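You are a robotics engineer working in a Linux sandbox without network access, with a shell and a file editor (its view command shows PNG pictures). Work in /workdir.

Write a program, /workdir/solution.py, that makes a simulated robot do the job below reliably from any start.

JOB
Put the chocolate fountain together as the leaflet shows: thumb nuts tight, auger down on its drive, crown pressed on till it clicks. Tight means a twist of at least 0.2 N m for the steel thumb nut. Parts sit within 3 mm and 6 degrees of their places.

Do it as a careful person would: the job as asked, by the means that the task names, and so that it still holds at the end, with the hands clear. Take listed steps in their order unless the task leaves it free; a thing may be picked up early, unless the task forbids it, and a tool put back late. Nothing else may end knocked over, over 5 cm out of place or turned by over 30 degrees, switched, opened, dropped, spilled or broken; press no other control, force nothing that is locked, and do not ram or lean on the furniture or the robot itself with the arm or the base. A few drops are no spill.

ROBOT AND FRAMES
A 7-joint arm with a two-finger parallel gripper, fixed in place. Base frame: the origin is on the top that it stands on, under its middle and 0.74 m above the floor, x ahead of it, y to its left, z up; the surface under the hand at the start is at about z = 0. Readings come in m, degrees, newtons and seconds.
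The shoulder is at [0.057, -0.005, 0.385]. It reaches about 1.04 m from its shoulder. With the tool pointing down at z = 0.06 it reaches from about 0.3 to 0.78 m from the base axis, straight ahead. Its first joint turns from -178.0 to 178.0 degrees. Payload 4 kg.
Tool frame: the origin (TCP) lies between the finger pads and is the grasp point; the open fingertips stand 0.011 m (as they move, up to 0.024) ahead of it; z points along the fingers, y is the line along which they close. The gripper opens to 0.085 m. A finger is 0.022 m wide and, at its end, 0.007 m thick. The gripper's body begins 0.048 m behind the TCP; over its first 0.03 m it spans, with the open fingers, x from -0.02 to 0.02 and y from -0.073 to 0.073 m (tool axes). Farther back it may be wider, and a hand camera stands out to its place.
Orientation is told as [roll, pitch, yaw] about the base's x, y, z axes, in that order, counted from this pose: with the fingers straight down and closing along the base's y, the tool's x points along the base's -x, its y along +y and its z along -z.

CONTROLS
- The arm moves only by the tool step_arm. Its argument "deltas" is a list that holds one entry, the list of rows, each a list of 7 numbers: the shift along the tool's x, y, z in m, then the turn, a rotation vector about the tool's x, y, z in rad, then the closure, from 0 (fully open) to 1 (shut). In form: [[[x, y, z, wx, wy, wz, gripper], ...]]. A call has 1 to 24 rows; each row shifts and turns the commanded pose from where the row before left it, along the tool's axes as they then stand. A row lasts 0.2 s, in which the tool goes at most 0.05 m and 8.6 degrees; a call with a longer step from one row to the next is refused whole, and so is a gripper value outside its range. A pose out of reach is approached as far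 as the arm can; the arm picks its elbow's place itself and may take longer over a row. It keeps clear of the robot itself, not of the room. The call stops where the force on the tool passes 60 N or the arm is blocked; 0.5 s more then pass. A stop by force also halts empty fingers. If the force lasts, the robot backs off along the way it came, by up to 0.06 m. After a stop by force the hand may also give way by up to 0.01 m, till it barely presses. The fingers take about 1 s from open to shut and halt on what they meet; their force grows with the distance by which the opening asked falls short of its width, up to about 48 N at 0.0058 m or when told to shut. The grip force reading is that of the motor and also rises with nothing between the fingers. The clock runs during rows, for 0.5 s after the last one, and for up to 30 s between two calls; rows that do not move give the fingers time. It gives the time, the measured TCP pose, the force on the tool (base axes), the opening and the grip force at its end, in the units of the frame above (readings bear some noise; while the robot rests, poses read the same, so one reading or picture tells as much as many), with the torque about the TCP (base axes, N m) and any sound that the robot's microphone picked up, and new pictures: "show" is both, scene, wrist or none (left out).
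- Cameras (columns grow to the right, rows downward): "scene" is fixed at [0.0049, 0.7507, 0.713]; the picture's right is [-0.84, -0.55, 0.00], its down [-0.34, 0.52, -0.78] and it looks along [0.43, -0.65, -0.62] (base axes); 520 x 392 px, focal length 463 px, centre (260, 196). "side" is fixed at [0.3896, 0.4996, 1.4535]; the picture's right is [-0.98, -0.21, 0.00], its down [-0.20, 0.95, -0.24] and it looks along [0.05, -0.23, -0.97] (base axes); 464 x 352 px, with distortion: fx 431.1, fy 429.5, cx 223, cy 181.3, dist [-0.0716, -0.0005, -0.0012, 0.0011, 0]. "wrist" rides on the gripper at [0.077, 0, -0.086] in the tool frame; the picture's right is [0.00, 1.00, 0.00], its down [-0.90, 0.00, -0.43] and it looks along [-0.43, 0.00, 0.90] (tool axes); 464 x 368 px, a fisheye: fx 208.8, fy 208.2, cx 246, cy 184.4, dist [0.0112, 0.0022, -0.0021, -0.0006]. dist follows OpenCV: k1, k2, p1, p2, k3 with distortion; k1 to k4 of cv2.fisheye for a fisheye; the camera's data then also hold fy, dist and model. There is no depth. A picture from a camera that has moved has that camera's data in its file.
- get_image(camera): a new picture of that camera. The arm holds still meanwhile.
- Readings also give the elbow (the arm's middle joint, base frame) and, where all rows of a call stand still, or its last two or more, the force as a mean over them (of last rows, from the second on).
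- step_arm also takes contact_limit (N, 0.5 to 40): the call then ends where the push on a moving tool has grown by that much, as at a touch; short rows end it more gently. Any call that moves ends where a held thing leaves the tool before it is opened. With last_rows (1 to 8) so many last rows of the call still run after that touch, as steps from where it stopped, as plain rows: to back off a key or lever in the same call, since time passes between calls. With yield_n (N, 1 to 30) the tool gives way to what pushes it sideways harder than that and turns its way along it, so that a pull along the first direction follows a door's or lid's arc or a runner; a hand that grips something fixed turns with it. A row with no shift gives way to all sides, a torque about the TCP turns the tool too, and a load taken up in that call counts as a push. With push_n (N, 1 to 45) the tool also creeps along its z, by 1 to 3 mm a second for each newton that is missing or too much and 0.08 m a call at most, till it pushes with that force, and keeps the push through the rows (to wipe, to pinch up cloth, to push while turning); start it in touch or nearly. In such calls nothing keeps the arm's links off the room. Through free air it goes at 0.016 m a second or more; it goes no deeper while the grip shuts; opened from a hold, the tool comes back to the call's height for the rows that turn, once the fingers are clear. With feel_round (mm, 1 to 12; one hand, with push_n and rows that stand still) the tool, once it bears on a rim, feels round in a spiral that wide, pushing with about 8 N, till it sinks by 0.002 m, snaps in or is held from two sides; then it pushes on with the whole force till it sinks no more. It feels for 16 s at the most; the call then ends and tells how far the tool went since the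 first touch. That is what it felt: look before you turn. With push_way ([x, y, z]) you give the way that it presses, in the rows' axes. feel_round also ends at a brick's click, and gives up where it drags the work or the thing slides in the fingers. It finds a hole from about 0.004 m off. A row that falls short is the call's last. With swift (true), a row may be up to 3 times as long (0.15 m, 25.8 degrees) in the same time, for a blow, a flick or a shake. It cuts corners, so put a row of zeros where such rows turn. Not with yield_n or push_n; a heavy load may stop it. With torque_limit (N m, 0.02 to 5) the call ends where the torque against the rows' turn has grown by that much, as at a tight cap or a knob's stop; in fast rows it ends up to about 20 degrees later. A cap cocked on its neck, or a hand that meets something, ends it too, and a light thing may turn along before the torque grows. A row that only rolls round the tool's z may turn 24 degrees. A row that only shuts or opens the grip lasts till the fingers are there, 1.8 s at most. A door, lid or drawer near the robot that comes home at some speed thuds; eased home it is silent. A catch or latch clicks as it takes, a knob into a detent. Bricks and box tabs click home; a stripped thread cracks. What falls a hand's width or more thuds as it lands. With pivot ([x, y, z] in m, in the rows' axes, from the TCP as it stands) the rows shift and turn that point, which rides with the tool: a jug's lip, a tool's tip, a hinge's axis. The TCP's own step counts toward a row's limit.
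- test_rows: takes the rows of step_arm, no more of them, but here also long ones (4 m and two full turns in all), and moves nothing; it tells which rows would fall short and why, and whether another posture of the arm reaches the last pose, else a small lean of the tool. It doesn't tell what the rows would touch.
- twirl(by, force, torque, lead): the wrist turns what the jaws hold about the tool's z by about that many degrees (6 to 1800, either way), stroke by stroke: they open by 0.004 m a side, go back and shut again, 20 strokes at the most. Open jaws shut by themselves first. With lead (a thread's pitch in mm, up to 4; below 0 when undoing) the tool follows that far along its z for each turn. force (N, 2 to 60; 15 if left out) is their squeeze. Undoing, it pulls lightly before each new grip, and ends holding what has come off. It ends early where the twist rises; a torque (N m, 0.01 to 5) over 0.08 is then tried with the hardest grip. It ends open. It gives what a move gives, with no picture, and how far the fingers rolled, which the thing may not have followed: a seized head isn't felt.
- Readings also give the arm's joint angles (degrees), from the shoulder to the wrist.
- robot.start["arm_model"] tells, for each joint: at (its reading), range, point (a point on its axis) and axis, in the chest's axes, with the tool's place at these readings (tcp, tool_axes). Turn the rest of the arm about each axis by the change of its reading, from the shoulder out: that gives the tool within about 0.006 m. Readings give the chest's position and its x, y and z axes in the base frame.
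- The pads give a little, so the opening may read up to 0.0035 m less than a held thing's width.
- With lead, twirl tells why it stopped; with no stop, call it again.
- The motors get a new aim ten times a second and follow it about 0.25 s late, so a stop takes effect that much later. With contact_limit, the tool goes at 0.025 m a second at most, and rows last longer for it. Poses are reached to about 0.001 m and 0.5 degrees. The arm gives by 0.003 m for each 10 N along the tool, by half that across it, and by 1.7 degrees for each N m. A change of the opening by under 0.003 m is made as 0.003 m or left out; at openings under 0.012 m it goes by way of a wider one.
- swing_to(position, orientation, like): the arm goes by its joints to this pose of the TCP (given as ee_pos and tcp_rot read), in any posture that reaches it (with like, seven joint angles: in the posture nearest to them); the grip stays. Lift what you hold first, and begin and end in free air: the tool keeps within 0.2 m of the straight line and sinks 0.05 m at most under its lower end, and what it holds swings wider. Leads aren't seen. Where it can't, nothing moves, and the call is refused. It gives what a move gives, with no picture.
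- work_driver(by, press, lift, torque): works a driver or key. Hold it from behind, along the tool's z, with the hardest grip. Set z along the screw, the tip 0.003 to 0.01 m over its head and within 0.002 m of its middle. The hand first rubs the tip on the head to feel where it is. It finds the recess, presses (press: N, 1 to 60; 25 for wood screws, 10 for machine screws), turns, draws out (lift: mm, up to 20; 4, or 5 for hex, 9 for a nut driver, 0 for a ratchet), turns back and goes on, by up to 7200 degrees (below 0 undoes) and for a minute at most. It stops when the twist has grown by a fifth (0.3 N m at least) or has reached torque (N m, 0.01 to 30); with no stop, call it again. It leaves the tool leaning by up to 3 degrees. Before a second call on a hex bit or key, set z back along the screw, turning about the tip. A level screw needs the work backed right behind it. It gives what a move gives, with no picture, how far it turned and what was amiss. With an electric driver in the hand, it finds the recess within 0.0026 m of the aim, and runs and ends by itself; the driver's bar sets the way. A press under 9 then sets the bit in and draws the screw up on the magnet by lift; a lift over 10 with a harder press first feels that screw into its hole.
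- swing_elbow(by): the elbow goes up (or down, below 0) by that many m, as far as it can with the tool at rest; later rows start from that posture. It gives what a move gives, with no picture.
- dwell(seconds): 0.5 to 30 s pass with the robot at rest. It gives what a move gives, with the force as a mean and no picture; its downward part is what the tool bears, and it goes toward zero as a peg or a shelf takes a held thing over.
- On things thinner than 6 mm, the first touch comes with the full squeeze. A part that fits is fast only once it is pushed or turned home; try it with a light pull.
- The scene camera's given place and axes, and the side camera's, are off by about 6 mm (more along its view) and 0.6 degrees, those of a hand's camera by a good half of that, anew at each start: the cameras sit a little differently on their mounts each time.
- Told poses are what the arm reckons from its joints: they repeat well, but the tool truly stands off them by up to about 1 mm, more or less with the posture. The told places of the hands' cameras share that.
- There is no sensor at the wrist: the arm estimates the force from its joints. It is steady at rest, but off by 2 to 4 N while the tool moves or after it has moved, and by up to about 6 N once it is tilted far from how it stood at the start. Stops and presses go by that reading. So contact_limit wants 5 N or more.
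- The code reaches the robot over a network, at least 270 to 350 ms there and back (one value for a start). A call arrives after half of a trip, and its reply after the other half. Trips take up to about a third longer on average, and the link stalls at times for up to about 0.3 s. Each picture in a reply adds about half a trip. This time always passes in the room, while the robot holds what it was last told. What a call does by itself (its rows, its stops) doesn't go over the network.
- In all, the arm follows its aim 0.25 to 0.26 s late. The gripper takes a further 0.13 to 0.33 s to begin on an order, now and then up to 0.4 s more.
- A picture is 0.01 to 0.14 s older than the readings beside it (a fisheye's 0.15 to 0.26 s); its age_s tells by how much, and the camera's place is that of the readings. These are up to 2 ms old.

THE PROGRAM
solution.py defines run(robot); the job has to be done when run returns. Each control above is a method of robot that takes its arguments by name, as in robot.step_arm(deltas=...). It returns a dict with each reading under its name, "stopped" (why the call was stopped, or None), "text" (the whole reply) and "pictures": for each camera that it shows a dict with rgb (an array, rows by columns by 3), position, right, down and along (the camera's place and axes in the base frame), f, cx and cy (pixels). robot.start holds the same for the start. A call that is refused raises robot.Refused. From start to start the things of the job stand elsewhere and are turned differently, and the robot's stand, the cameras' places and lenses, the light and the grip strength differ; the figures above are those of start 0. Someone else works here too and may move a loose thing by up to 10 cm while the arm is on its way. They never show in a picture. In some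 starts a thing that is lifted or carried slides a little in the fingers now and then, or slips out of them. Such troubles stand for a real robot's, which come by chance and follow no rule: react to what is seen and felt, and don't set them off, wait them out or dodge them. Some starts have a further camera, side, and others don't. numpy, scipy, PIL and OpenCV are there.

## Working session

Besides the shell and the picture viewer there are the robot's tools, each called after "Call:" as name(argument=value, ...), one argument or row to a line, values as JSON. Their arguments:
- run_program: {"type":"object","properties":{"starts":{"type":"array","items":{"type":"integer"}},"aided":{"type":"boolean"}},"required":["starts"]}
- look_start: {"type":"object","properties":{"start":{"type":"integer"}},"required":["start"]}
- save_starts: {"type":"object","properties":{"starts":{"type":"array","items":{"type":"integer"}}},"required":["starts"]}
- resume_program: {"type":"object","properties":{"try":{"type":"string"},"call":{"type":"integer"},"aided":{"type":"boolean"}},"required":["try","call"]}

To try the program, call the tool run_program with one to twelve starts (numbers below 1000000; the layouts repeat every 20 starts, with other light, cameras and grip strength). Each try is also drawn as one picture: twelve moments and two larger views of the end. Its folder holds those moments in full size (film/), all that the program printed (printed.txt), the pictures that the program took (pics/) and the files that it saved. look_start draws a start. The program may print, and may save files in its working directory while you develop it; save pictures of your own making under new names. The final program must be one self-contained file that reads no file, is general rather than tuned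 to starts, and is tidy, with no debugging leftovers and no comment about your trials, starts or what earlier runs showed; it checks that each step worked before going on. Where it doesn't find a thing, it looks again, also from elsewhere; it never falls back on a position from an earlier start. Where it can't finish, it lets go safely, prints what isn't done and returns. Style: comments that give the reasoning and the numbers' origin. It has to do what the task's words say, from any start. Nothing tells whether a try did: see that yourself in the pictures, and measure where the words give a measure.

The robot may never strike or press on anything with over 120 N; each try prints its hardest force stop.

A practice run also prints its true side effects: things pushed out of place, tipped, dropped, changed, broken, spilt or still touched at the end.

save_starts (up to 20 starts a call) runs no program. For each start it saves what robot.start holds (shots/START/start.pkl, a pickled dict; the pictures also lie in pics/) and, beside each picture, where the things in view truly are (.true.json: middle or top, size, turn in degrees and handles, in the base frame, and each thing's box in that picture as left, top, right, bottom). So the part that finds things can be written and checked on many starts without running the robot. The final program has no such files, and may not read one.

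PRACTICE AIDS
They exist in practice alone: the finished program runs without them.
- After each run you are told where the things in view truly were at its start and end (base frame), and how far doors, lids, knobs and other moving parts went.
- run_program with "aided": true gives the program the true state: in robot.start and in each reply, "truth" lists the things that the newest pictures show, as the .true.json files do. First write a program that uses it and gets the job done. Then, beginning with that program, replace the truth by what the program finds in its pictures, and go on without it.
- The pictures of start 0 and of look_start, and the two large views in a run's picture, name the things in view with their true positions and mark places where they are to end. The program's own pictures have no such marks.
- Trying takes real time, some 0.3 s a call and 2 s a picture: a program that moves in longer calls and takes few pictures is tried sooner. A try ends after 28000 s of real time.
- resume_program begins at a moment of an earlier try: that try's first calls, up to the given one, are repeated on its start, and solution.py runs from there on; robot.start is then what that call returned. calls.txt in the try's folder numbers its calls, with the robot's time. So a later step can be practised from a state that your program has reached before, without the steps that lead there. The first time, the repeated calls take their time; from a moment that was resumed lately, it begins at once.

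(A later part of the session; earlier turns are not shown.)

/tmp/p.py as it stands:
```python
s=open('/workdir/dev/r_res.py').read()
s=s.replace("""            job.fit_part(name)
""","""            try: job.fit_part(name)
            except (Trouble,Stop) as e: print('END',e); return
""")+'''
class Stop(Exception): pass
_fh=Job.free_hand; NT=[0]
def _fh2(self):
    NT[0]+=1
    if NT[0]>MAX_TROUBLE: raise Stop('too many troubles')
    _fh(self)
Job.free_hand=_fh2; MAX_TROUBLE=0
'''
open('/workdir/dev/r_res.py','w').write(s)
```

```bash
cd /workdir && cat src/g_hand.py
```

```text
# ---------------------------------------------------------------------------- handling parts

# width: as the jaws read it.  hold: height of the grip above the part's foot.  depth: how far
# ahead of the TCP that point lies.  leans: of the hand, the preferred one first.  mouth: height
# in the part of the hole that has to find its mate.  play: half of what that hole forgives.
Grip = namedtuple('Grip', 'width hold depth leans mouth play')
GRIPS = {
    'seal': Grip(0.026, 0.0065, 0.0205, (0, 8, -8), 0, 0.002),
    'column': Grip(0.038, 0.152, 0.008, (15, 22, 8, 30), 0, 0.0008),
    'nut': Grip(0.026, 0.011, 0.018, (20, 26, 32, 38, 44), 0, 0.001),
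    'auger': Grip(0.012, 0.188, 0.018, (0, 10, -10, 18, -18), 0, 0.002),
    # What goes down the column is held from the side, so that the palm passes the auger's tip.
    'large': Grip(0.045, 0.040, 0.011, (-62, -66, -58), 0.0245, 0.0012),
    'middle': Grip(0.045, 0.040, 0.011, (-54, -58, -50, -62), 0.0245, 0.0012),
    'small': Grip(0.045, 0.040, 0.011, (-42, -35, -50, -58), 0.0245, 0.0012),
    'sleeve': Grip(0.0455, 0.018, 0.011, (-56, -60, -52, -45, -64), 0, 0.0012),
    'crown': Grip(0.055, 0.022, 0.010, (0, 8, -8, 16), 0, 0.0015),
}
# A long part that lies is gripped at a slant and brought upright on the way; the column is then
# held nearer to its balance.
LYING_GRIPS = {'column': GRIPS['column']._replace(hold=0.1, leans=(45, 52, 40, 60)),
               'auger': GRIPS['auger']._replace(leans=(45, -45, 35, -55, 55, -65))}
ALL_SIDES = range(0, 360, 15)


def grip_pose(grip, foot, side, lean, top=UP):
    """The hand's pose on a part whose axis points along `top`."""
    axes = hand_axes(side, lean)
    # The pads, 0.022 wide, keep their lower corner 2 mm above the part's foot.
    corner = (fingertip(grip.width) - grip.depth) * -axes[2, 2] + 0.011 * abs(axes[2, 0])
    return foot + max(grip.hold, corner + 0.002) * top - grip.depth * axes[:, 2], axes


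class Hand:
    """Takes a part, keeps track of how it sits in the fingers, and sets it down."""

    def __init__(self, bench):
        self.bench, self.arm, self.room = bench, bench.arm, bench.room
        self.name = None        # of the held part
        self.part = None        # its Pose in the tool frame
        self.source = None      # the hand's pose where it was taken
        self.grip = None
        self.regripped = []

    def opening(self, spare):
        return min(self.grip.width + spare, WIDEST)

    def crowding(self, pose, lift, spare, skip):
        """A cost for how near the open hand comes to other things on its way down to a pose."""
        ground = 'board' if self.bench.on_board(pose[0] + 0.018 * pose[1][:, 2]) else 'table'
        hand = hand_balls(self.opening(spare))
        gap = min(self.room.clearance(placed(hand, *raised(pose, h)), (ground, *skip))
                  for h in np.linspace(0, lift, 4))
        return 3000 * max(0, 0.012 - gap) if gap > 0.003 else np.inf

    def ways_to_take(self, name, lean):
        """The ways down onto a part that give the hand this lean once the part is upright."""
        part = self.bench.things[name]
        if lies(part):
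            side, tipped = bearing(part.axes[:, 2]) + 180 * (lean > 0), lean - 90 * np.sign(lean)
            poses = [grip_pose(self.grip, part.foot, side, tipped, part.axes[:, 2])]
        else:
            across = bearing(part.axes[:, 1])
            poses = [grip_pose(self.grip, part.foot, side, lean)
                     for side in ((across, across + 180) if name == 'column' else ALL_SIDES)]
        return [(self.crowding(pose, 0.06, 0.024, [name]), [raised(pose, 0.06), pose], lean)
                for pose in poses]

    def ways_to_tip(self, name, part):
        """The ways to grip a small fallen part, each with the lean at which to set it down again.

        A right angle between the two leans turns it from upside down onto its side, and from
        there upright.  Where the hand has no room for that, it only gets a better heading.
        """
        top, ways = part.axes[:, 2], []
        ground = part.foot[2] - FALLEN[kind(name)][90 if lies(part) else 180]
        spot = part.foot + 0.014 * top      # the least height at which slanted pads can hold
        spot = at(spot, max(spot[2] - 0.014, ground))
        for lean, after in ((-55, 35), (-45, 45), (45, -45), (35, -55), (0, 0))[:4 + lies(part)]:
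            # The hand starts on the side of the part's top.
            for side in [bearing(top) + 180 * (lean < 0)] if lies(part) else ALL_SIDES:
                pose = grip_pose(GRIPS['nut'], spot, side, lean)
                ways.append((self.crowding(pose, 0.06, 0.024, [name]) + 400 * (lean == after),
                             [raised(pose, 0.06), pose], (after, at(spot, ground))))
        return ways

    def tip(self, lean, spot):
        """Set the held part down on a spot at this lean, so that it is easy to take up again."""
        arm, name, ways = self.arm, self.name, []
        for side in ALL_SIDES:
            axes = hand_axes(side, lean)
            part = Pose(spot, axes @ self.part.axes, 1)
            cost = 0
            if lies(part):
                part = part._replace(foot=spot + FALLEN[kind(name)][90] * UP)
                then = next(arm.ranked(self.ways_to_tip(name, part), arm.q), None)
                cost = then.cost if then else np.inf
            pose = (part.foot - axes @ self.part.foot, axes)
            ways.append((cost + self.crowding(pose, 0.06, 0.016, []), [raised(pose, 0.06), pose],
                         None))
        arm.touch_down(arm.go_to_best(ways).poses[1])
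        self.let_go()
        self.withdraw()

    def best_lean(self, name, places):
        """The lean that suits both where the part is and places(lean), where it is to go."""
        arm, costs = self.arm, {}
        for rank, lean in enumerate(self.grip.leans):
            if costs and min(costs.values()) < 25 * rank + 60:
                break
            pick = next(arm.ranked(self.ways_to_take(name, lean), arm.q), None)
            place = pick and next(arm.ranked(places(lean), pick.q), None)
            if place:
                costs[lean] = pick.cost + place.cost + 25 * rank
        if not costs:
            raise Trouble('no grip for it is within reach')
        return min(costs, key=costs.get)

    def come_to(self, name, ways):
        """Bring the open jaws round a part.  Returns the way taken, or None if the part is not
        as it was noted."""
        arm, bench = self.arm, self.bench
        old = bench.things[name]
        arm.jaws(self.opening(0.024))
        way = arm.go_to_best(ways)
        if bench.still_there(name, bench.look()):
            new, (p, axes) = bench.things[name], way.poses[1]
            turn = rot_z(bearing(new.axes[:, 0]) - bearing(old.axes[:, 0]))
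            pose = (new.foot + turn @ (p - old.foot), turn @ axes)
            arm.move(raised(pose, 0.04))
            if (not arm.move(pose, step=0.005, contact_limit=10)
                    and bench.still_there(name, bench.look())
                    and np.linalg.norm(bench.things[name].foot - new.foot) < 0.005):
                return way
            arm.move(raised(pose, 0.06))
        print(f'{name}: not as it was, looking again')
        bench.find_again(name, middle_of(name, old))
        return None

    def lift(self, name):
        """Shut the jaws on a part, note how it sits in them, and lift it."""
        arm, bench = self.arm, self.bench
        self.source = arm.aim
        arm.jaws(max(self.grip.width - 0.012, 0))       # far enough under its width for full force
        if abs(arm.gap - self.grip.width) > 0.004:
            raise Trouble(f'the jaws closed to {1000 * arm.gap:.0f} mm')
        # The jaws have centred it.  It still rests, so one picture tells its place exactly.
        part, across = bench.things[name], arm.axes[:, 1]
        held = part.foot + part.axes[:, 2] * (part.axes[:, 2] @ (arm.p - part.foot))
        turn = 0 if name == 'column' else wrap(bearing(across) - bearing(part.axes[:, 0]), 180)
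        bench.forget(name)
        self.name = name
        self.hold(fit([bench.look()], SHAPES[kind(name)],
                      part.foot - across * (across @ (held - arm.p)), rot_z(turn) @ part.axes,
                      leeway(name, part, 0.6)))
        if outside(PLATE, placed(arm.load, *arm.aim)) < 0.005:
            self.draw_out()
        if arm.move(raised(self.source, 0.06), step=0.005, contact_limit=20):
            raise Trouble('it is caught on something')

    def draw_out(self):
        """Move the held part sideways, just above the ground, till it is clear of the plate."""
        (p, axes), balls = self.source, self.arm.balls()

        def merit(shift):
            gaps = [self.room.clearance(placed(balls, p + share * shift, axes), skip)
                    for share, skip in ((0.5, ('board', 'table', 'plate')), (1, ('board', 'table')))]
            return min(*gaps, 0.008) - 0.02 * np.linalg.norm(shift)

        shift = max((far * heading(side) for far in np.arange(0.01, 0.08, 0.01)
                     for side in ALL_SIDES), key=merit)
        self.arm.move(raised(self.source, 0.006), step=0.003)
        if self.arm.shift(shift, step=0.005, contact_limit=SLIDE):
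            raise Trouble('it is caught on something')
        self.source = (p + shift, axes)
        DBG('drawn out',fm(1000*shift),'%.4f'%merit(shift))

    def take(self, name, places):
        """Pick a part up so that it can go to places(lean); returns that lean."""
        bench = self.bench
        for _ in range(9):          # a nut that lies upside down takes four rounds
            part, self.grip = bench.things[name], GRIPS[kind(name)]
            if stands(part) or name in LYING_GRIPS:
                self.grip = self.grip if stands(part) else LYING_GRIPS[name]
                lean = self.best_lean(name, places)
                if self.come_to(name, self.ways_to_take(name, lean)):
                    self.lift(name)
                    return lean
            elif way := self.come_to(name, self.ways_to_tip(name, part)):
                print(f'{name}: it has fallen over, turning it up')
                self.lift(name)
                self.tip(*way.extra)
                bench.find_again(name, part.foot)
        raise Trouble('could not get hold of it')

    def hold(self, pose):
        arm = self.arm
        self.part = Pose((pose.foot - arm.p) @ arm.axes, arm.axes.T @ pose.axes, pose.score)
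        arm.load = placed(body_balls(self.name), self.part.foot, self.part.axes)

    def held_pose(self):
        arm = self.arm
        return Pose(arm.p + arm.axes @ self.part.foot, arm.axes @ self.part.axes, self.part.score)

    def holds(self):
        return bool(self.name) and abs(self.arm.gap - self.grip.width) < 0.006

    def check_hold(self, view):
        """See whether the part has slid in the fingers, and note how it sits now."""
        name, old, grip = self.name, self.held_pose(), self.grip
        if not self.holds():
            raise Lost('the jaws are empty')
        # Its own x runs from pad to pad: it can sink, and pivot about that line.  One picture
        # tells distance poorly, so a shift along the line of sight is read as sinking.
        pivot, spin = {'auger': (0.5, 0), 'nut': (0.5, 0), 'column': (1.5, 2)}.get(kind(name), (2, 0))
        new = fit([view], SHAPES[kind(name)], old.foot, old.axes, (0.5, 0.3, 3, pivot, 0.2, spin))
        if new.score < 0.7 * old.score:
            wide = fit([view], SHAPES[kind(name)], old.foot, old.axes,
                       (0.7, 3, 6, 3.5 * pivot, 0.5, spin))
            new = wide if wide.score > new.score + 0.05 else new
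        holes = np.array([[side * STUD / 1000 * (name == 'column'), 0, grip.mouth]
                          for side in (1, -1)])
        shifts = new.foot - old.foot + holes @ (new.axes - old.axes).T
        sunk, aside = abs(shifts[0, 2]), np.hypot(*shifts.T[:2]).max()
        tilt = np.degrees(np.linalg.norm(np.cross(old.axes[:, 2], new.axes[:, 2])))
        DBG('hold',name,fm(1000*shifts.mean(0)@old.axes),'%.1f'%(1000*aside),'tilt %.1f'%tilt,'s %.2f/%.2f'%(new.score,old.score))
        if new.score < 0.2:
            return
        if sunk > 0.0025 and kind(name) in ('column', 'nut') and self.regripped.count(name) < 2:
            # Their holes forgive less than such a reading may be off: they get a new grip.
            self.regripped.append(name)
            raise Trouble('it has slid in the fingers')
        if aside > grip.play or sunk > 0.003 or tilt > 5:
            self.hold(new._replace(score=old.score))

    def pose_for(self, foot, yaw=None):
        """The hand's nearest pose that has the part upright with its foot at a place."""
        axes = self.arm.aim[1]
        axes = rot_of(np.cross(axes @ self.part.axes[:, 2], UP)) @ axes
        if yaw is not None:
            axes = rot_z(wrap(yaw - bearing(axes @ self.part.axes[:, 0]), 180)) @ axes
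        return foot - axes @ self.part.foot, axes

    def sink(self, place, z, step, limit, yaw=None):
        """Lower the part toward a height till it meets something; the height that it got to."""
        self.arm.move(self.pose_for(at(place, z), yaw), step=step, contact_limit=limit)
        return self.held_pose().foot[2]

    def enter(self, place, rim, past, yaw):
        """Start the part on its mate; where it is stopped, try round about.  Returns where.

        rim: height of its foot when it meets its mate.  past: a height that shows it is on.
        """
        offsets = [np.zeros(3)] + [2 * self.grip.play * ring * heading(a + 30 * ring)
                                   for ring in (1, 2) for a in (0, 180, 60, 240, 120, 300)]
        for offset in offsets:
            self.sink(place + offset, rim + 0.008, 0.005, SLIDE, yaw)
            self.check_hold(self.bench.look())
            self.sink(place + offset, rim + 0.006, 0.005, SLIDE, yaw)
            stop = self.sink(place + offset, past - 0.004, 0.002, TOUCH, yaw)
            DBG('enter',self.name,fm(1000*offset[:2]),'stop %.1f'%(1000*stop),fm(self.arm.force))
            if stop < past:
                return place + offset
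            self.arm.shift(max(rim + 0.006 - stop, 0.004) * UP, step=0.004)
        raise Trouble('it does not go onto its place')

    def set_down(self, place, early):
        """Lower the part till it bears on its place, which may be up to `early` higher."""
        stop = self.held_pose().foot[2]
        for _ in range(4):          # rubbing on the way down can end a move as a touch does
            if stop > place[2] + early + 0.006:
                stop = self.sink(place, place[2] + early + 0.003, 0.005, SLIDE)
        for _ in range(3):
            stop = self.sink(place, place[2] - 0.010, 0.002, TOUCH)
            DBG('down',self.name,'stop %.1f'%(1000*(stop-place[2])),fm(self.arm.force))
            if stop < place[2] + early:
                break
        if not place[2] - 0.008 < stop < place[2] + early + 0.005:
            raise Trouble('it does not come to rest at the right height')

    def let_go(self):
        """Open the jaws; the part is noted where they leave it."""
        self.bench.note(self.name, self.held_pose())
        self.name, self.arm.load = None, None
        self.arm.jaws(self.opening(0.016))

    def withdraw(self):
        arm = self.arm
        back = arm.aim[0] - 0.03 * arm.aim[1][:, 2]
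        with suppress(OutOfReach):      # the next way is planned from where the hand got to
            arm.move((back, arm.aim[1]), (back + 0.03 * UP, arm.aim[1]), step=0.015)

    def put_back(self):
        """Return the held part to where it was taken."""
        self.arm.go_to_best([(0, [raised(self.source, 0.06), self.source], None)])
        self.arm.touch_down(self.source)
        self.let_go()
```

```bash
cd /workdir && cat src/h_job.py
```

```text
# ---------------------------------------------------------------------------- the job

# The leaflet's order.  Heights of a part's foot: in the finished fountain, where it meets the rim
# of its mate, where it is surely past that rim, and where it may rest when it is first set down.
Seat = namedtuple('Seat', 'home rim past rest')
SEATS = {
    'seal': Seat(0.060, 0.080, 0.078, 0.077),
    'column': Seat(0.072, 0.093, 0.083, 0.076),
    'nut 1': Seat(0.0755, 0.093, 0.086, 0.086),
    'nut 2': Seat(0.0755, 0.093, 0.086, 0.086),
    'auger': Seat(0.068, 0.242, 0.232, 0.081),
    'large': Seat(0.100, 0.2175, 0.208, 0.104),
    'sleeve 1': Seat(0.142, 0.242, 0.233, 0.146),
    'middle': Seat(0.143, 0.2175, 0.208, 0.147),
    'sleeve 2': Seat(0.185, 0.242, 0.233, 0.189),
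    'small': Seat(0.186, 0.2175, 0.208, 0.190),
    'crown': Seat(0.232, 0.242, 0.238, 0.237),
}
AUGER_TOP = 0.268
PITCH = 0.00125
NUT_LOOSE, NUT_SHUT = 0.036, 0.018      # openings between strokes and during them


class Job:
    def __init__(self, robot):
        self.arm = Arm(robot, Room())
        self.bench = Bench(self.arm)
        self.hand = Hand(self.bench)
        self.done = []
        self.correction = np.zeros(3)   # where the column was felt, from the base's middle

    def prepare(self):
        self.bench.survey()
        self.bench.look_closely()
        self.measure_base()

    def measure_base(self):
        bench = self.bench
        column = bench.things.get('column')
        bare = not column or apart(column.foot, bench.things['bowl'].foot) > 0.1
        bench.measure_base('studs' if bare else 'column' if 'nut 2' not in self.done else None)
        for name in self.done:
            bench.note(name, Pose(self.home(name), bench.things['bowl'].axes, 1))

    def home(self, name):
        bowl = self.bench.things['bowl']
        side = {'nut 1': 1, 'nut 2': -1}.get(name, 0)
        return at(bowl.foot + side * STUD / 1000 * bowl.axes[:, 0], SEATS[name].home)

    def sides_of_stud(self, name, lean):
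        """The first and the last side of a stud from which a leaning hand clears the column."""
        outward = bearing(self.home(name) - self.bench.things['bowl'].foot)
        free = max(60, lean + 38)           # this leaves 4 mm
        return outward + free, outward - free

    def ways_home(self, name, lean):
        """The ways in which the hand can come down with a part on its home."""
        hand, seat, home = self.hand, SEATS[name], self.home(name)
        lift = (AUGER_TOP if 'auger' in self.done else seat.rim) + 0.03 - seat.home
        if kind(name) == 'nut':
            poses = [grip_pose(hand.grip, home, side, lean)
                     for side in np.linspace(*self.sides_of_stud(name, lean), 9)]
            return [(4 * abs(index - 4), [raised(pose, lift), pose], None)
                    for index, pose in enumerate(poses)]
        across = bearing(self.bench.things['bowl'].axes[:, 1])
        poses = [grip_pose(hand.grip, home, side, lean)
                 for side in ((across, across + 180) if name == 'column' else ALL_SIDES)]
        mates = {'auger': ['column'], 'crown': ['column', 'auger']}.get(name, [])
        return [(hand.crowding(pose, lift, 0.016, [name, *mates]), [raised(pose, lift), pose], None)
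                for pose in poses]

    def base_shift(self, view):
        """How the base seems to lie off its noted place from here.

        The arm's own error changes with its posture, by up to 1 mm; more is a false reading.
        """
        bowl = self.bench.things['bowl']
        seen = fit([view], SHAPES['bowl'], bowl.foot, UPRIGHT, (1, 1, 0, 0, 0, 0))
        DBG('base',fm(1000*(seen.foot-bowl.foot)[:2]),'%.2f'%seen.score)
        if seen.score < 0.25:
            raise Trouble('the base is not where it was')
        return (seen.foot - bowl.foot) * (apart(seen.foot, bowl.foot) < 0.0012)

    def place(self, name):
        """Fetch a part, start it on its mate, lower it till it bears and let go."""
        hand, seat = self.hand, SEATS[name]
        lean = hand.take(name, lambda lean: self.ways_home(name, lean))
        self.arm.go_to_best(self.ways_home(name, lean))
        view = self.bench.look()
        hand.check_hold(view)
        in_bowl = kind(name) in ('seal', 'column', 'nut')
        aim = self.home(name) + (self.base_shift(view) if in_bowl else self.correction)
        yaw = bearing(self.bench.things['bowl'].axes[:, 0]) if name == 'column' else None
        aim = hand.enter(aim, seat.rim, seat.past, yaw)
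        if not in_bowl and name != 'auger':
            self.correction = (self.correction + aim - self.home(name)) / 2
        hand.set_down(aim, seat.rest - seat.home)
        hand.let_go()
        hand.withdraw()

    def seen_home(self, name, views, height):
        """A part's pose at about this height on its mate, or None if it does not show there."""
        shape, bowl = SHAPES['tip' if name == 'auger' else kind(name)], self.bench.things['bowl']
        pose = fit(views, shape, at(self.home(name), height), bowl.axes,
                   (1.5, 1.5, 4, 0, 0, name == 'column'))
        DBG('seen',name,fm(1000*(pose.foot-self.home(name))),'%.2f'%pose.score)
        return pose if pose.score > 0.2 else None

    def height(self, name):
        """How far above its home a part stands, by pictures from where the hand has left it."""
        bench = self.bench
        views = [bench.look(), bench.look_aside()]
        self.base_shift(views[1])       # the part is in its place only if the base still is
        pose = self.seen_home(name, views, bench.things[name].foot[2])
        if not pose:
            raise Trouble('it is not to be seen in its place')
        bench.note(name, pose)
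        return pose.foot[2] - SEATS[name].home

    def press_home(self, name, opening, face, is_home):
        """Press on a part's face with the fingertips astride the shaft, harder and harder.

        is_home is asked after each push, with the height that is left.
        """
        arm = self.arm
        end = at(self.bench.things[name].foot, SEATS[name].home + face + fingertip(opening))
        arm.jaws(opening)
        _, pose = arm.go_to_best([(0, [(end + h * UP, hand_axes(side, 0)) for h in (0.05, 0)], None)
                                  for side in ALL_SIDES]).poses
        arm.touch_down(pose)
        pressed = False
        for force in (14, 20, 26, 32, 38, 45):
            arm.press(force)
            DBG('press',force,'%.1f'%(1000*(arm.p[2]-end[2])),fm(arm.force),arm.gap,arm.snapped)
            pressed = is_home(arm.p[2] - end[2])
            if pressed:
                break
        arm.shift(0.065 * UP, step=0.012)
        arm.aim = (arm.p, arm.axes)     # the push has taken the aim deeper than the hand
        arm.jaws(0.05)                  # out of the camera's way
        if not pressed:
            raise Trouble('it does not go home')

    def strokes(self, name):
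        """The arcs round a stud along which the hand may turn its nut."""
        ways = []
        for lean, span in itertools.product(GRIPS['nut'].leans, (90, 45)):  # flats are 45 apart
            first, last = self.sides_of_stud(name, lean)
            for index, side in enumerate(np.linspace(first, last + span, 5)):
                poses = [grip_pose(GRIPS['nut'], self.home(name), side - span * share, lean)
                         for share in (0, 0.5, 1)]
                ways.append((2.5 * (90 - span) + 1.5 * lean + 5 * abs(index - 2),
                             [raised(poses[0], 0.06), *poses], (side, span, lean)))
        return ways

    def measure_nut(self, name, views):
        """Note where a nut is on its stud, if the pictures show it well; true if they do."""
        foot = self.bench.things[name].foot
        pose = fit(views, SHAPES['nut'], foot, UPRIGHT, (1, 1, 1.5, 0, 0, 0))
        DBG('nut',fm(1000*(pose.foot-foot)),'z %.1f'%(1000*pose.foot[2]),'%.2f'%pose.score,fm(self.arm.force))
        if pose.score > 0.3:
            self.bench.note(name, pose)
        return pose.score > 0.3

    def pries_jaws(self, poses):
        """Turn the shut jaws through the poses one by one; true if the nut forces them apart.

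        The torque reading is too coarse to prove a nut tight, but the jaws are not: they press
        its flats, 10 mm wide, with 38 N or more, so it takes 0.38 N m to turn them off these.
        """
        gaps = [self.arm.gap]
        for pose in poses:
            self.arm.move(pose)
            gaps.append(self.arm.gap)
            if gaps[-1] > min(gaps) + 0.0008:       # the corners are 2 mm wider than the flats
                DBG('pried',fm(1000*np.array(gaps)))
                return True
        DBG('not pried',fm(1000*np.array(gaps)))
        return False

    def screw(self, name):
        """Turn a nut down its stud, stroke by stroke, till it is tight."""
        arm, bench, home = self.arm, self.bench, SEATS[name].home
        arm.jaws(NUT_LOOSE)
        first, span, lean = arm.go_to_best(self.strokes(name)).extra

        def hand_at(turned):
            foot = bench.things[name].foot - turned / 360 * PITCH * UP
            return grip_pose(GRIPS['nut'], foot, first - turned, lean)

        def arc(start, end):
            return [hand_at(a) for a in np.linspace(start, end, int(abs(end - start) / 8.3) + 2)[1:]]

        def turned():
            return wrap(first - bearing(np.cross(UP, arm.aim[1][:, 1])))

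        if arm.move(hand_at(0), step=0.005, contact_limit=SLIDE):
            raise Trouble('the jaws do not get round it')
        back, stiff = [], False
        for stroke in range(12 * 360 // span):          # the thread has six and a half turns
            arm.move(*back, hand_at(0), (*hand_at(0), NUT_SHUT), turn=8.5)
            if arm.gap < GRIPS['nut'].width - 0.004:
                raise Trouble('it is not on its stud')
            foot, views = bench.things[name].foot, []
            if stiff or foot[2] <= home:
                if self.pries_jaws(arc(0, span)):
                    break
                stiff = False
            else:
                # Now and then, pictures from both ends of a stroke keep the jaws on the nut.
                views = [bench.look()] if stroke % 6 == 0 else []
                stiff = arm.move(*arc(0, span), turn=8.5, torque_limit=0.4)
                if stiff: DBG('stop',stroke,'%.0f'%turned())
            if stiff or not views or not self.measure_nut(name, views + [bench.look()]):
                z = max(foot[2] - turned() / 360 * PITCH, home)
                bench.note(name, Pose(at(foot, z), UPRIGHT, 1))
            back = [(*arm.aim, NUT_LOOSE), *arc(turned(), 0)]
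        else:
            raise Trouble('it does not get tight')
        arm.move((*arm.aim, NUT_LOOSE), *arc(turned(), 0), turn=8.5)
        views = [bench.look()]
        arm.move(*arc(0, span), turn=8.5)
        self.measure_nut(name, views + [bench.look()])
        self.hand.withdraw()
        if bench.things[name].foot[2] > home + 0.003:
            raise Trouble('it is tight before it is down')

    def seat_auger(self):
        """Its socket slips onto the square drive unless the corners meet: then it is turned on."""
        arm, grip = self.arm, GRIPS['auger']
        for _ in range(4):
            if self.height('auger') < 0.004:        # on top of the drive it stands 9 mm high
                return
            foot = at(self.home('auger'), self.bench.things['auger'].foot[2])
            turns = [[grip_pose(grip, foot, side + a, 0) for a in (0, 20, 40)] for side in ALL_SIDES]
            _, *turn = arm.go_to_best([(0, [raised(t[0], 0.05), *t], None) for t in turns]).poses
            if not arm.move(turn[0], step=0.005, contact_limit=SLIDE):
                arm.move((*turn[0], 0), *turn[1:], (*turn[-1], grip.width + 0.016))
            self.hand.withdraw()
        raise Trouble('it is not down on its drive')

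    def fasten(self, name):
        """Do what a part needs once it sits on its mate, and see that it is home.

        Tiers and sleeves need nothing: they were felt to bear at the right height on the column.
        """
        if kind(name) == 'nut':
            return self.screw(name)
        if name == 'auger':
            return self.seat_auger()
        if name == 'seal':          # a push fit on the drive, down to the bowl's floor
            self.press_home(name, 0.016, 0.008, lambda left: left < 0.0007)
        if name == 'crown':
            self.press_home(name, 0.021, 0.014, lambda left: self.arm.snapped)
        if name in ('seal', 'crown'):
            self.bench.note(name, Pose(self.home(name), UPRIGHT, 1))
        if name in ('seal', 'column', 'crown') and self.height(name) > 0.004:
            raise Trouble('it is not down in its place')

    def free_hand(self):
        """After a failed step: set down what is held, and draw the open hand back."""
        arm, hand = self.arm, self.hand
        arm.aim = (arm.p, arm.axes)
        if hand.holds():
            try:
                hand.put_back()
            except Trouble as trouble:
                print(f'while putting it back: {trouble}')
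                arm.aim = (arm.p, arm.axes)
        if hand.name:
            hand.let_go()
        else:
            arm.jaws(min(arm.gap + 0.012, WIDEST))
        hand.withdraw()

    def locate(self, name):
        """Find a part after a failed step; true if it sits on its mate."""
        bench, seat = self.bench, SEATS[name]
        last = middle_of(name, bench.things[name]) if name in bench.things else bench.board[0]
        if apart(last, bench.things['bowl'].foot) < 0.1:
            home = self.home(name)
            side = bearing(home - bench.things['bowl'].foot) - bearing(-home)
            target = home + SHAPES[kind(name)].height * UP * (name == 'auger')
            views = [bench.look_at(target, 0.18, wrap(side) * (kind(name) == 'nut') + turn, 10)
                     for turn in (40, -40)]
            pose = self.seen_home(name, views, (seat.home + seat.rest) / 2)
            if pose and pose.foot[2] < seat.rest + 0.006:
                bench.note(name, pose)
                return True
        bench.find_again(name, last)
        return False

    def fit_part(self, name):
        """Fit a part; after a failed step, see how things stand and go on from there."""
        trouble = None
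        for _ in range(7):
            try:
                if trouble:
                    self.free_hand()
                # The base may have been moved, also by the tightening of the nuts.
                if not isinstance(trouble, Lost) and (trouble or name == 'auger'):
                    self.measure_base()
                if not (trouble and self.locate(name)):
                    self.arm.snapped = False
                    self.place(name)
                self.fasten(name)
                self.done.append(name)
                return
            except Trouble as new:
                print(f'{name}: {new}')
                DBG('TROUBLE',new)
                trouble = new
        raise trouble


def run(robot):
    job = Job(robot)
    try:
        job.prepare()
        for name in SEATS:
            job.fit_part(name)
    except Trouble as trouble:
        print(f'Stopped: {trouble}.  Not fitted:',
              ', '.join(name for name in SEATS if name not in job.done))
        try:
            job.free_hand()
        except Trouble as trouble:
            print(f'The hand could not draw back: {trouble}')
    else:
        print('The fountain is put together.')
```

```bash
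cd /workdir && for f in dev/hook.py dev/r.py dev/r_sab.py dev/r_res.py dev/mkres.py dev/ed.py dev/vx.py dev/restore.py dev/m3.py dev/p.py; do echo "#### $f"; cat $f; done; ls dev runs | head -150
```

```text
#### dev/hook.py
# ---- dev hook
import pickle, time
class Rec:
    def __init__(s,robot):
        s._r=robot; s.start=robot.start; s.Refused=robot.Refused; s.log=[]; s.n=0; s.tag=''; s.truth={}
        s._note('start',{},robot.start)
    def _note(s,name,kw,o):
        if o.get('truth') is not None: s.last_truth=o['truth']
        d={k:v for k,v in o.items() if k not in('pictures',)}
        d['pictures']={c:dict({k:v for k,v in p.items() if k!='rgb'},png=cv2.imencode('.png',p['rgb'])[1]) for c,p in (o.get('pictures') or {}).items()}
        with open('log.pkl','ab') as f: pickle.dump((s.n,name,kw,d,s.tag),f)
    def __getattr__(s,name):
        def call(**kw):
            o=getattr(s._r,name)(**kw); s.n+=1; s._note(name,kw,o); return o
        return call
def brief(o):
    t=[l for l in o['text'].split('\n') if not l.startswith(('chest','elbow','joint','clock','ee_pos','tcp_rot','ft_','finger','gripper','mean'))]
    return f"t{o['clock']} p{o['ee_pos']} r{o['tcp_rot']} F{o['ft_force']} M{o['ft_torque']} gap{o['finger_gap']} gf{o['gripper_force']} {' | '.join(t)[:260]}"
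#### dev/r.py


def fm(a): return '['+' '.join('%.1f'%x for x in np.ravel(a))+']'
R=[None]
def DBG(*a):
    with open('dbg.txt','a') as f: print(R[0].n,*a,file=f)
_run=run; _fit=Job.fit_part
def _fit2(self,name):
    R[0].tag=name; DBG('==',name,self.arm.reply['clock']); b=self.bench
    with open('state.pkl','ab') as f: pickle.dump((R[0].n,name,{k:tuple(v) for k,v in b.things.items()},b.mount,b.room.rings,b.room.blocks,b.board,list(self.done),self.correction),f)
    _fit(self,name)
Job.fit_part=_fit2
def run(robot):
    R[0]=Rec(robot); _run(R[0])
#### dev/r_sab.py
# practice only: drop parts on purpose to exercise the recovery
_lift=Hand.lift; DROPPED=set()
def _lift2(self,name):
    _lift(self,name); arm=self.arm
    if name in DROPPED or name in('seal','column','nut 2','middle','sleeve 2') or not stands(self.held_pose()): return
    DROPPED.add(name)
    tilted=int(round(arm.robot.start['ee_pos'][0]*1e4))%2
    if tilted and kind(name) in('nut','sleeve','auger') and stands(self.held_pose()):
        p,ax=arm.aim
        if name=='auger':
            w=self.bench.board[0]-p; w[2]=0; w/=np.linalg.norm(w)
            arm.move((p+0.03*w-0.025*UP,rot_of(np.cross(UP,w)*.12)@ax))
        else:
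            a=-85 if kind(name)=='nut' else 85
            a=-70 if kind(name)=='nut' else 85
            tip=p+self.grip.depth*ax[:,2]; ax2=ax@rot_y(-a)
            arm.move((tip-self.grip.depth*ax2[:,2],ax2)); arm.shift(-(0.045 if name!='nut 2' else .03)*UP,step=.005,contact_limit=10)
    DBG('SABOTAGE',name,tilted); load=arm.load; arm.load=None
    arm.jaws(self.opening(0.012)); raise Lost('dropped on purpose')
Hand.lift=_lift2
class Stop(Exception): pass
_fh=Job.free_hand; NT={}
def _fh2(self):
    NT[R[0].tag]=NT.get(R[0].tag,0)+1
    if NT[R[0].tag]==4: raise Stop('too many troubles')
    _fh(self)
Job.free_hand=_fh2
_run2=run
def run(robot):
    try: _run2(robot)
    except Stop as e: print('END',e)
#### dev/r_res.py
# practice only: go on from a saved state.  RESUME = (run, start, part) is set by the builder
import base64
def run(robot):
    R[0]=Rec(robot); job=Job(R[0]); b=job.bench
    key=min(STATES,key=lambda k:np.linalg.norm(np.array(k)-robot.start['ee_pos']))
    n,name,things,b.mount,b.room.rings,b.room.blocks,b.board,job.done,job.correction,stop=pickle.loads(base64.b64decode(STATES[key]))
    b.things={k:Pose(*v) for k,v in things.items()}; b.high_views=[1]
    job.arm.opening=robot.start['finger_gap']; job.hand.grip=GRIPS[kind(name)]
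    for name in SEATS:
        if name not in job.done:
            try: job.fit_part(name)
            except (Trouble,Stop) as e: print('END',e); return
            if name==stop: break

class Stop(Exception): pass
_fh=Job.free_hand; NT=[0]
def _fh2(self):
    NT[0]+=1
    if NT[0]>MAX_TROUBLE: raise Stop('too many troubles')
    _fh(self)
Job.free_hand=_fh2; MAX_TROUBLE=0
#### dev/mkres.py
# mkres.py run,start,call,stop ... -> dev/_states.py
import sys,pickle,base64; sys.path.insert(0,'/workdir/dev')
from rl import *
out={}
for a in sys.argv[1:]:
    n,s,c,stop=a.split(','); c=int(c); S=[]
    with open(rundir(n,s)+'/state.pkl','rb') as f:
        while True:
            try: S.append(pickle.load(f))
            except EOFError: break
    st=[x for x in S if x[0]<=c][-1]
    p=[e for e in load(n,s,False) if e[0]<=c and 'ee_pos' in e[3]][-1][3]['ee_pos']
    out[tuple(p)]=base64.b64encode(pickle.dumps((*st,stop))).decode(); print(a,st[1],p)
open('/workdir/dev/_states.py','w').write('STATES='+repr(out)+'\n')
#### dev/ed.py
def sub(f,a,b):
    f='/workdir/src/'+f; s=open(f).read(); assert s.count(a)==1,(f,a,s.count(a)); open(f,'w').write(s.replace(a,b))
def cut(f,a,b,new):
    f='/workdir/src/'+f; s=open(f).read(); i=s.index(a); j=s.index(b,i) if b else len(s); open(f,'w').write(s[:i]+new+s[j:])
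#### dev/vx.py
import sys,glob,pickle,json,os; sys.path.insert(0,'/workdir/dev')
for f in sorted(glob.glob('/workdir/src/*.py')): exec(compile(open(f).read(),f,'exec'))
from rl import shots,load
from mont import mont
NAMES={'shaft seal':'seal','fountain column':'column','fountain auger':'auger','large fountain tier':'large','middle fountain tier':'middle','small fountain tier':'small','spacer sleeve':'sleeve','fountain crown':'crown','steel thumb nut':'nut','chocolate fountain base':'bowl','fountain leaflet':'leaflet','fountain tray':'tray','fountain parts board':'board'}
def pose_of(r): return np.array(r['ee_pos']),Rotation.from_euler('xyz',r['tcp_rot'],degrees=True).as_matrix()@FINGERS_DOWN
def view_of(s,mount=np.zeros(6)):
    v=View(s['pic'],*pose_of(s['r']),min(s['r']['finger_gap'],0.085),mount); v.tag=s['tag']; v.n=s['n']; v.r=s['r']
    v.truth=[dict(t,k=NAMES[t['name']],foot=at(t['centre'],t['foot_top_z'][0])) for t in (s['o'].get('truth') or []) if t['name'] in NAMES]
    return v
def wrist(n,s): return [x for x in shots(n,s) if x['cam']=='wrist']
def crop(v,pt,half,scale,wires=(),text=''):
    c=v.pixels(np.array(pt)); M=np.array([[scale,0,half*scale-scale*c[0]],[0,scale,half*scale-scale*c[1]]])
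    im=cv2.warpAffine(np.clip(v.rgb,0,255).astype(np.uint8),M,(int(2*half*scale),)*2,flags=cv2.INTER_CUBIC)
    for P,col in wires:
        for u in v.pixels(P)@M[:,:2].T+M[:,2]: cv2.circle(im,(int(round(u[0]*16)),int(round(u[1]*16))),14,col,-1,cv2.LINE_AA,4)
    cv2.putText(im,text,(3,14),0,0.45,(255,255,0),1); return im
def drawn(v,wire,body,P):
    W=P.foot+wire[:,:3]@P.axes.T
    return W[v.shows(W)&unhidden(wire,body,(v.origin-P.foot)@P.axes)]
def drawn(v,shape,P):
    W=P.foot+shape.wire((v.origin-P.foot)@P.axes)[:,:3]@P.axes.T
    return W[v.shows(W)]
MOUNTS=pickle.load(open('/workdir/dev/mounts2.pkl','rb'))
def fm(a): return '['+' '.join('%5.1f'%x for x in np.ravel(a))+']'
def tilt_of(axes): return np.degrees(np.arccos(np.clip(axes[2,2],-1,1)))
def states(n,s):
    out=[]
    with open(sorted(glob.glob('/workdir/runs/%03d_start%d'%(n,s)))[0]+'/state.pkl','rb') as f:
        while True:
            try: out.append(pickle.load(f))
            except EOFError: return out
def DBG(*a): pass
#### dev/restore.py
exec(open('/workdir/dev/vx.py').read())
def restore(run,s,name):
    L=load(run,s,False); st=[x for x in states(run,s) if x[1]==name][0]
    n,_,things,mount,rings,blocks,board,done,corr=st
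    r=[e for e in L if e[0]<=n and 'ee_pos' in e[3]][-1][3]
    class Rb: start=r
    j=Job(Rb); b=j.bench
    b.things={k:Pose(*v) for k,v in things.items()}; b.mount=mount; b.room.rings=dict(rings); b.room.blocks=dict(blocks); b.board=board; j.done=done; j.correction=corr; b.high_views=[1]
    return j
#### dev/m3.py
import sys; sys.path.insert(0,'/workdir/dev')
from rl import *; from mont import mont
# m3.py run start 'n,n,n-m' [cols] [crop] [scale]
n,s=sys.argv[1],sys.argv[2]; N=[]
for t in sys.argv[3].split(','):
    a=t.split('-'); N+=range(int(a[0]),int(a[-1])+1)
S=[x for x in shots(n,s) if x['n'] in N]
c=[int(v) for v in sys.argv[5].split(',')] if len(sys.argv)>5 else [126,90,366,310]
sc=float(sys.argv[6]) if len(sys.argv)>6 else 1.6
ims=[]
for x in S:
    im=x['pic']['rgb']
    im=cv2.resize(im[c[1]:c[3],c[0]:c[2]],None,fx=sc,fy=sc,interpolation=cv2.INTER_CUBIC) if x['cam']=='wrist' else im.copy()
    cv2.putText(im,f"{x['n']} {x['tag']}",(4,16),0,0.6,(255,255,0),2); ims.append(im)
mont(ims,int(sys.argv[4]) if len(sys.argv)>4 else 4,'/workdir/v/a.png')
print(len(S))
#### dev/p.py
import sys; sys.path.insert(0,'/workdir/dev')
from rl import *
n,s,a,b=sys.argv[1],sys.argv[2],int(sys.argv[3]),int(sys.argv[4])
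for e in load(n,s,False):
    if a<=e[0]<=b:
        o=e[3]; kw=e[2]
        if 'ee_pos' not in o: print(e[0],e[1]); continue
        t=[l for l in o['text'].split('\n') if not l.startswith(('chest','elbow','joint','clock','ee_pos','tcp_rot','ft_','finger','gripper','mean','truth'))]
        k={x:v for x,v in kw.items() if x not in('deltas','position','orientation','like','push_way')}
        print(e[0],e[1][:5],len(kw['deltas'][0]) if 'deltas' in kw else '',k or '',f"t{o['clock']} p{o['ee_pos']} r{o['tcp_rot']} F{o['ft_force']} M{o['ft_torque']} g{o['finger_gap']} {o['gripper_force']}",(' | '.join(t))[:int(sys.argv[5]) if len(sys.argv)>5 else 60])
dev:
_states.py
c1.py
chk.py
cur.py
e1.py
e10.py
e11.py
e12.py
e13.py
e14.py
e15.py
e16.py
e2.py
e3.py
e4.py
e5.py
e6.py
e7.py
e8.py
e9.py
ed.py
hook.py
j1.py
last.sh
lib0.py
m1.py
m2.py
m3.py
mkres.py
mont.py
mounts.pkl
mounts2.pkl
moves.py
p.py
plan1.py
plan2.py
r.py
r_res.py
r_sab.py
r_survey.py
replay.py
restore.py
rl.py
rz.pkl
show.py
slides.py
t1.py
t10.py
t11.py
t2.py
t2b.py
t3.py
t4.py
t5.py
t6.py
t7.py
t8.py
t9.py
tt.py
vis.py
vx.py

runs:
002_start1
003_start0
004_start0
005_start0
006_start0
007_start0
008_start0
009_start20
009_start22
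009_start29
009_start32
010_start20
010_start22
010_start29
010_start32
011_start20
012_start20
013_start20
014_start20
015_start20
015_start22
016_start22
017_start0
017_start10
017_start11
017_start12
017_start2
017_start3
017_start4
017_start5
017_start6
017_start7
017_start8
017_start9
018_start40
018_start51
019_start40
019_start49
019_start50
019_start51
020_start40
020_start42
020_start43
020_start44
020_start45
020_start46
020_start47
020_start48
020_start50
020_start51
020_start52
020_start53
021_start21
021_start41
022_start21
022_start42
022_start44
022_start50
023_start40
023_start45
023_start46
023_start51
024_start40
025_start46
026_start46
027_start46
028_start41
028_start47
028_start48
028_start50
028_start52
028_start53
029_start101
029_start103
029_start105
029_start109
029_start114
029_start115
030_start15
031_start116
031_start117
031_start118
031_start119
031_start122
031_start135
032_start120
```

```bash
cd /workdir && cat dev/rl.py dev/replay.py && cat runs/032_start127/dbg.txt | tail -40 && df -h /workdir | tail -1 && du -sh runs
```

```text
import pickle,glob,cv2,numpy as np,os
def rundir(n=None,s=None):
    if n is None: return sorted(glob.glob('/workdir/runs/*'))[-1]
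    return sorted(glob.glob('/workdir/runs/%03d_start%s'%(int(n),'*' if s is None else s)))[0]
def load(n=None,s=None,pics=True):
    out=[]
    with open(rundir(n,s)+'/log.pkl','rb') as f:
        while True:
            try: e=pickle.load(f)
            except EOFError: break
            if pics:
                for p in e[3]['pictures'].values(): p['rgb']=cv2.imdecode(p.pop('png'),1)
            out.append(e)
    return out
def shots(n=None,s=None):
    out=[];last=None
    for e in load(n,s):
        if 'ee_pos' in e[3]: last=e[3]
        for c,p in e[3]['pictures'].items(): out.append(dict(n=e[0],tag=e[4],pic=p,o=e[3],cam=c,r=last))
    return out
exec(open('/workdir/dev/vx.py').read())
import time
class Out(Exception): pass
def truth_of(L):
    T={}
    for e in L[:30]:
        for t in e[3].get('truth') or []:
            if t['name'] in NAMES: T[(NAMES[t['name']],tuple(np.round(t['centre'],2)))]=t
    return T
def replay(run,s,verbose=False):
    L=load(run,s); W=iter(wrist(run,s)[1:])
    class Rb: start=L[0][3]
    j=Job(Rb); b=j.bench
    def look():
        x=next(W,None)
        if x is None: raise Out
        return view_of(x,b.mount)
    b.look=look; b.look_at=lambda *a,**k: look(); j.arm.shift=lambda *a,**k: None
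    return j,L
if __name__=='__main__':
  for s in sys.argv[2:]:
    j,L=replay(int(sys.argv[1]),int(s)); b=j.bench; t0=time.time()
    DBG=lambda *a: print('  ',*a)
    try: b.survey()
    except (Trouble,Out) as e: print(repr(e))
    T=truth_of(L); out=[]
    for k,p in b.things.items():
        c=[t for (n,_),t in T.items() if n==kind(k)]
        out.append('%s %.0f/%.2f'%(k[:3],1000*min([apart(t['centre'],middle_of(k,p)) for t in c],default=9),p.score))
    print(s,*out,'%.0fs'%(time.time()-t0),flush=True)
407 there small [0.6 -1.4 0.0] 0.34
410 there small [-0.2 -1.1 0.0] 0.40
416 hold small [0.4 0.6 5.6] 0.7 tilt 1.6 s 0.37/0.36
418 hold small [0.5 -0.9 0.6] 1.0 tilt 0.8 s 0.45/0.36
420 enter small [0.0 0.0] stop 204.4 [3.2 -0.2 -0.5]
422 down small stop 6.1 [3.7 0.0 1.3]
423 down small stop 6.0 [4.1 -0.1 0.8]
424 down small stop 6.0 [3.0 -0.4 0.4]
426 == crown 1059.0
430 there crown [0.1 1.4 -0.0] 0.40
433 there crown [0.0 -0.2 0.0] 0.51
437 TROUBLE the part slipped out of the fingers
443 spots [('[372.9 165.0 22.8]', '0.17'), ('[394.9 215.0 22.8]', '0.03')]
461 spots [('[374.9 165.0 22.8]', '0.22'), ('[176.9 297.0 42.8]', '0.20'), ('[666.9 31.0 22.8]', '0.03'), ('[694.9 59.0 22.8]', '0.02')]
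479 TROUBLE the crown is not to be found
490 base views [0.2 0.0] 0.56 0.59
490 base moved [-0.1 -0.4] turn 0.0 at [572.4 134.4] -39.1
496 spots [('[170.1 295.4 42.8]', '0.21')]
504 spots [('[164.1 297.4 42.8]', '0.19'), ('[384.1 161.4 22.8]', '0.15')]
515 TROUBLE the crown is not to be found
526 base views [0.4 -0.2] 0.59 0.61
526 base moved [-0.0 0.1] turn 0.0 at [572.4 134.4] -39.1
532 spots [('[172.1 295.4 42.8]', '0.21')]
540 spots [('[164.1 297.4 42.8]', '0.20'), ('[382.1 161.4 22.8]', '0.16')]
551 TROUBLE the crown is not to be found
561 base views [-0.1 -0.3] 0.59 0.62
561 base moved [0.1 0.0] turn 0.0 at [572.5 134.5] -39.1
567 spots [('[172.1 295.4 42.8]', '0.21')]
575 spots [('[166.1 297.4 42.8]', '0.19'), ('[380.1 161.4 22.8]', '0.16')]
585 TROUBLE the crown is not to be found
595 base views [0.4 -0.2] 0.58 0.60
595 base moved [-0.4 -0.1] turn 0.0 at [572.1 134.3] -39.1
601 spots [('[170.1 295.4 42.8]', '0.22')]
609 spots [('[164.1 297.4 42.8]', '0.19'), ('[384.1 161.4 22.8]', '0.16')]
620 TROUBLE the crown is not to be found
631 base views [-0.0 -0.4] 0.57 0.58
631 base moved [0.2 0.1] turn 0.0 at [572.4 134.4] -39.1
637 spots [('[172.1 295.4 42.8]', '0.21')]
645 spots [('[166.1 297.4 42.8]', '0.19'), ('[384.1 159.4 22.8]', '0.12')]
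656 TROUBLE the crown is not to be found
/dev/vda        252G  5.2G   76G   7% /
3.7G	runs
```

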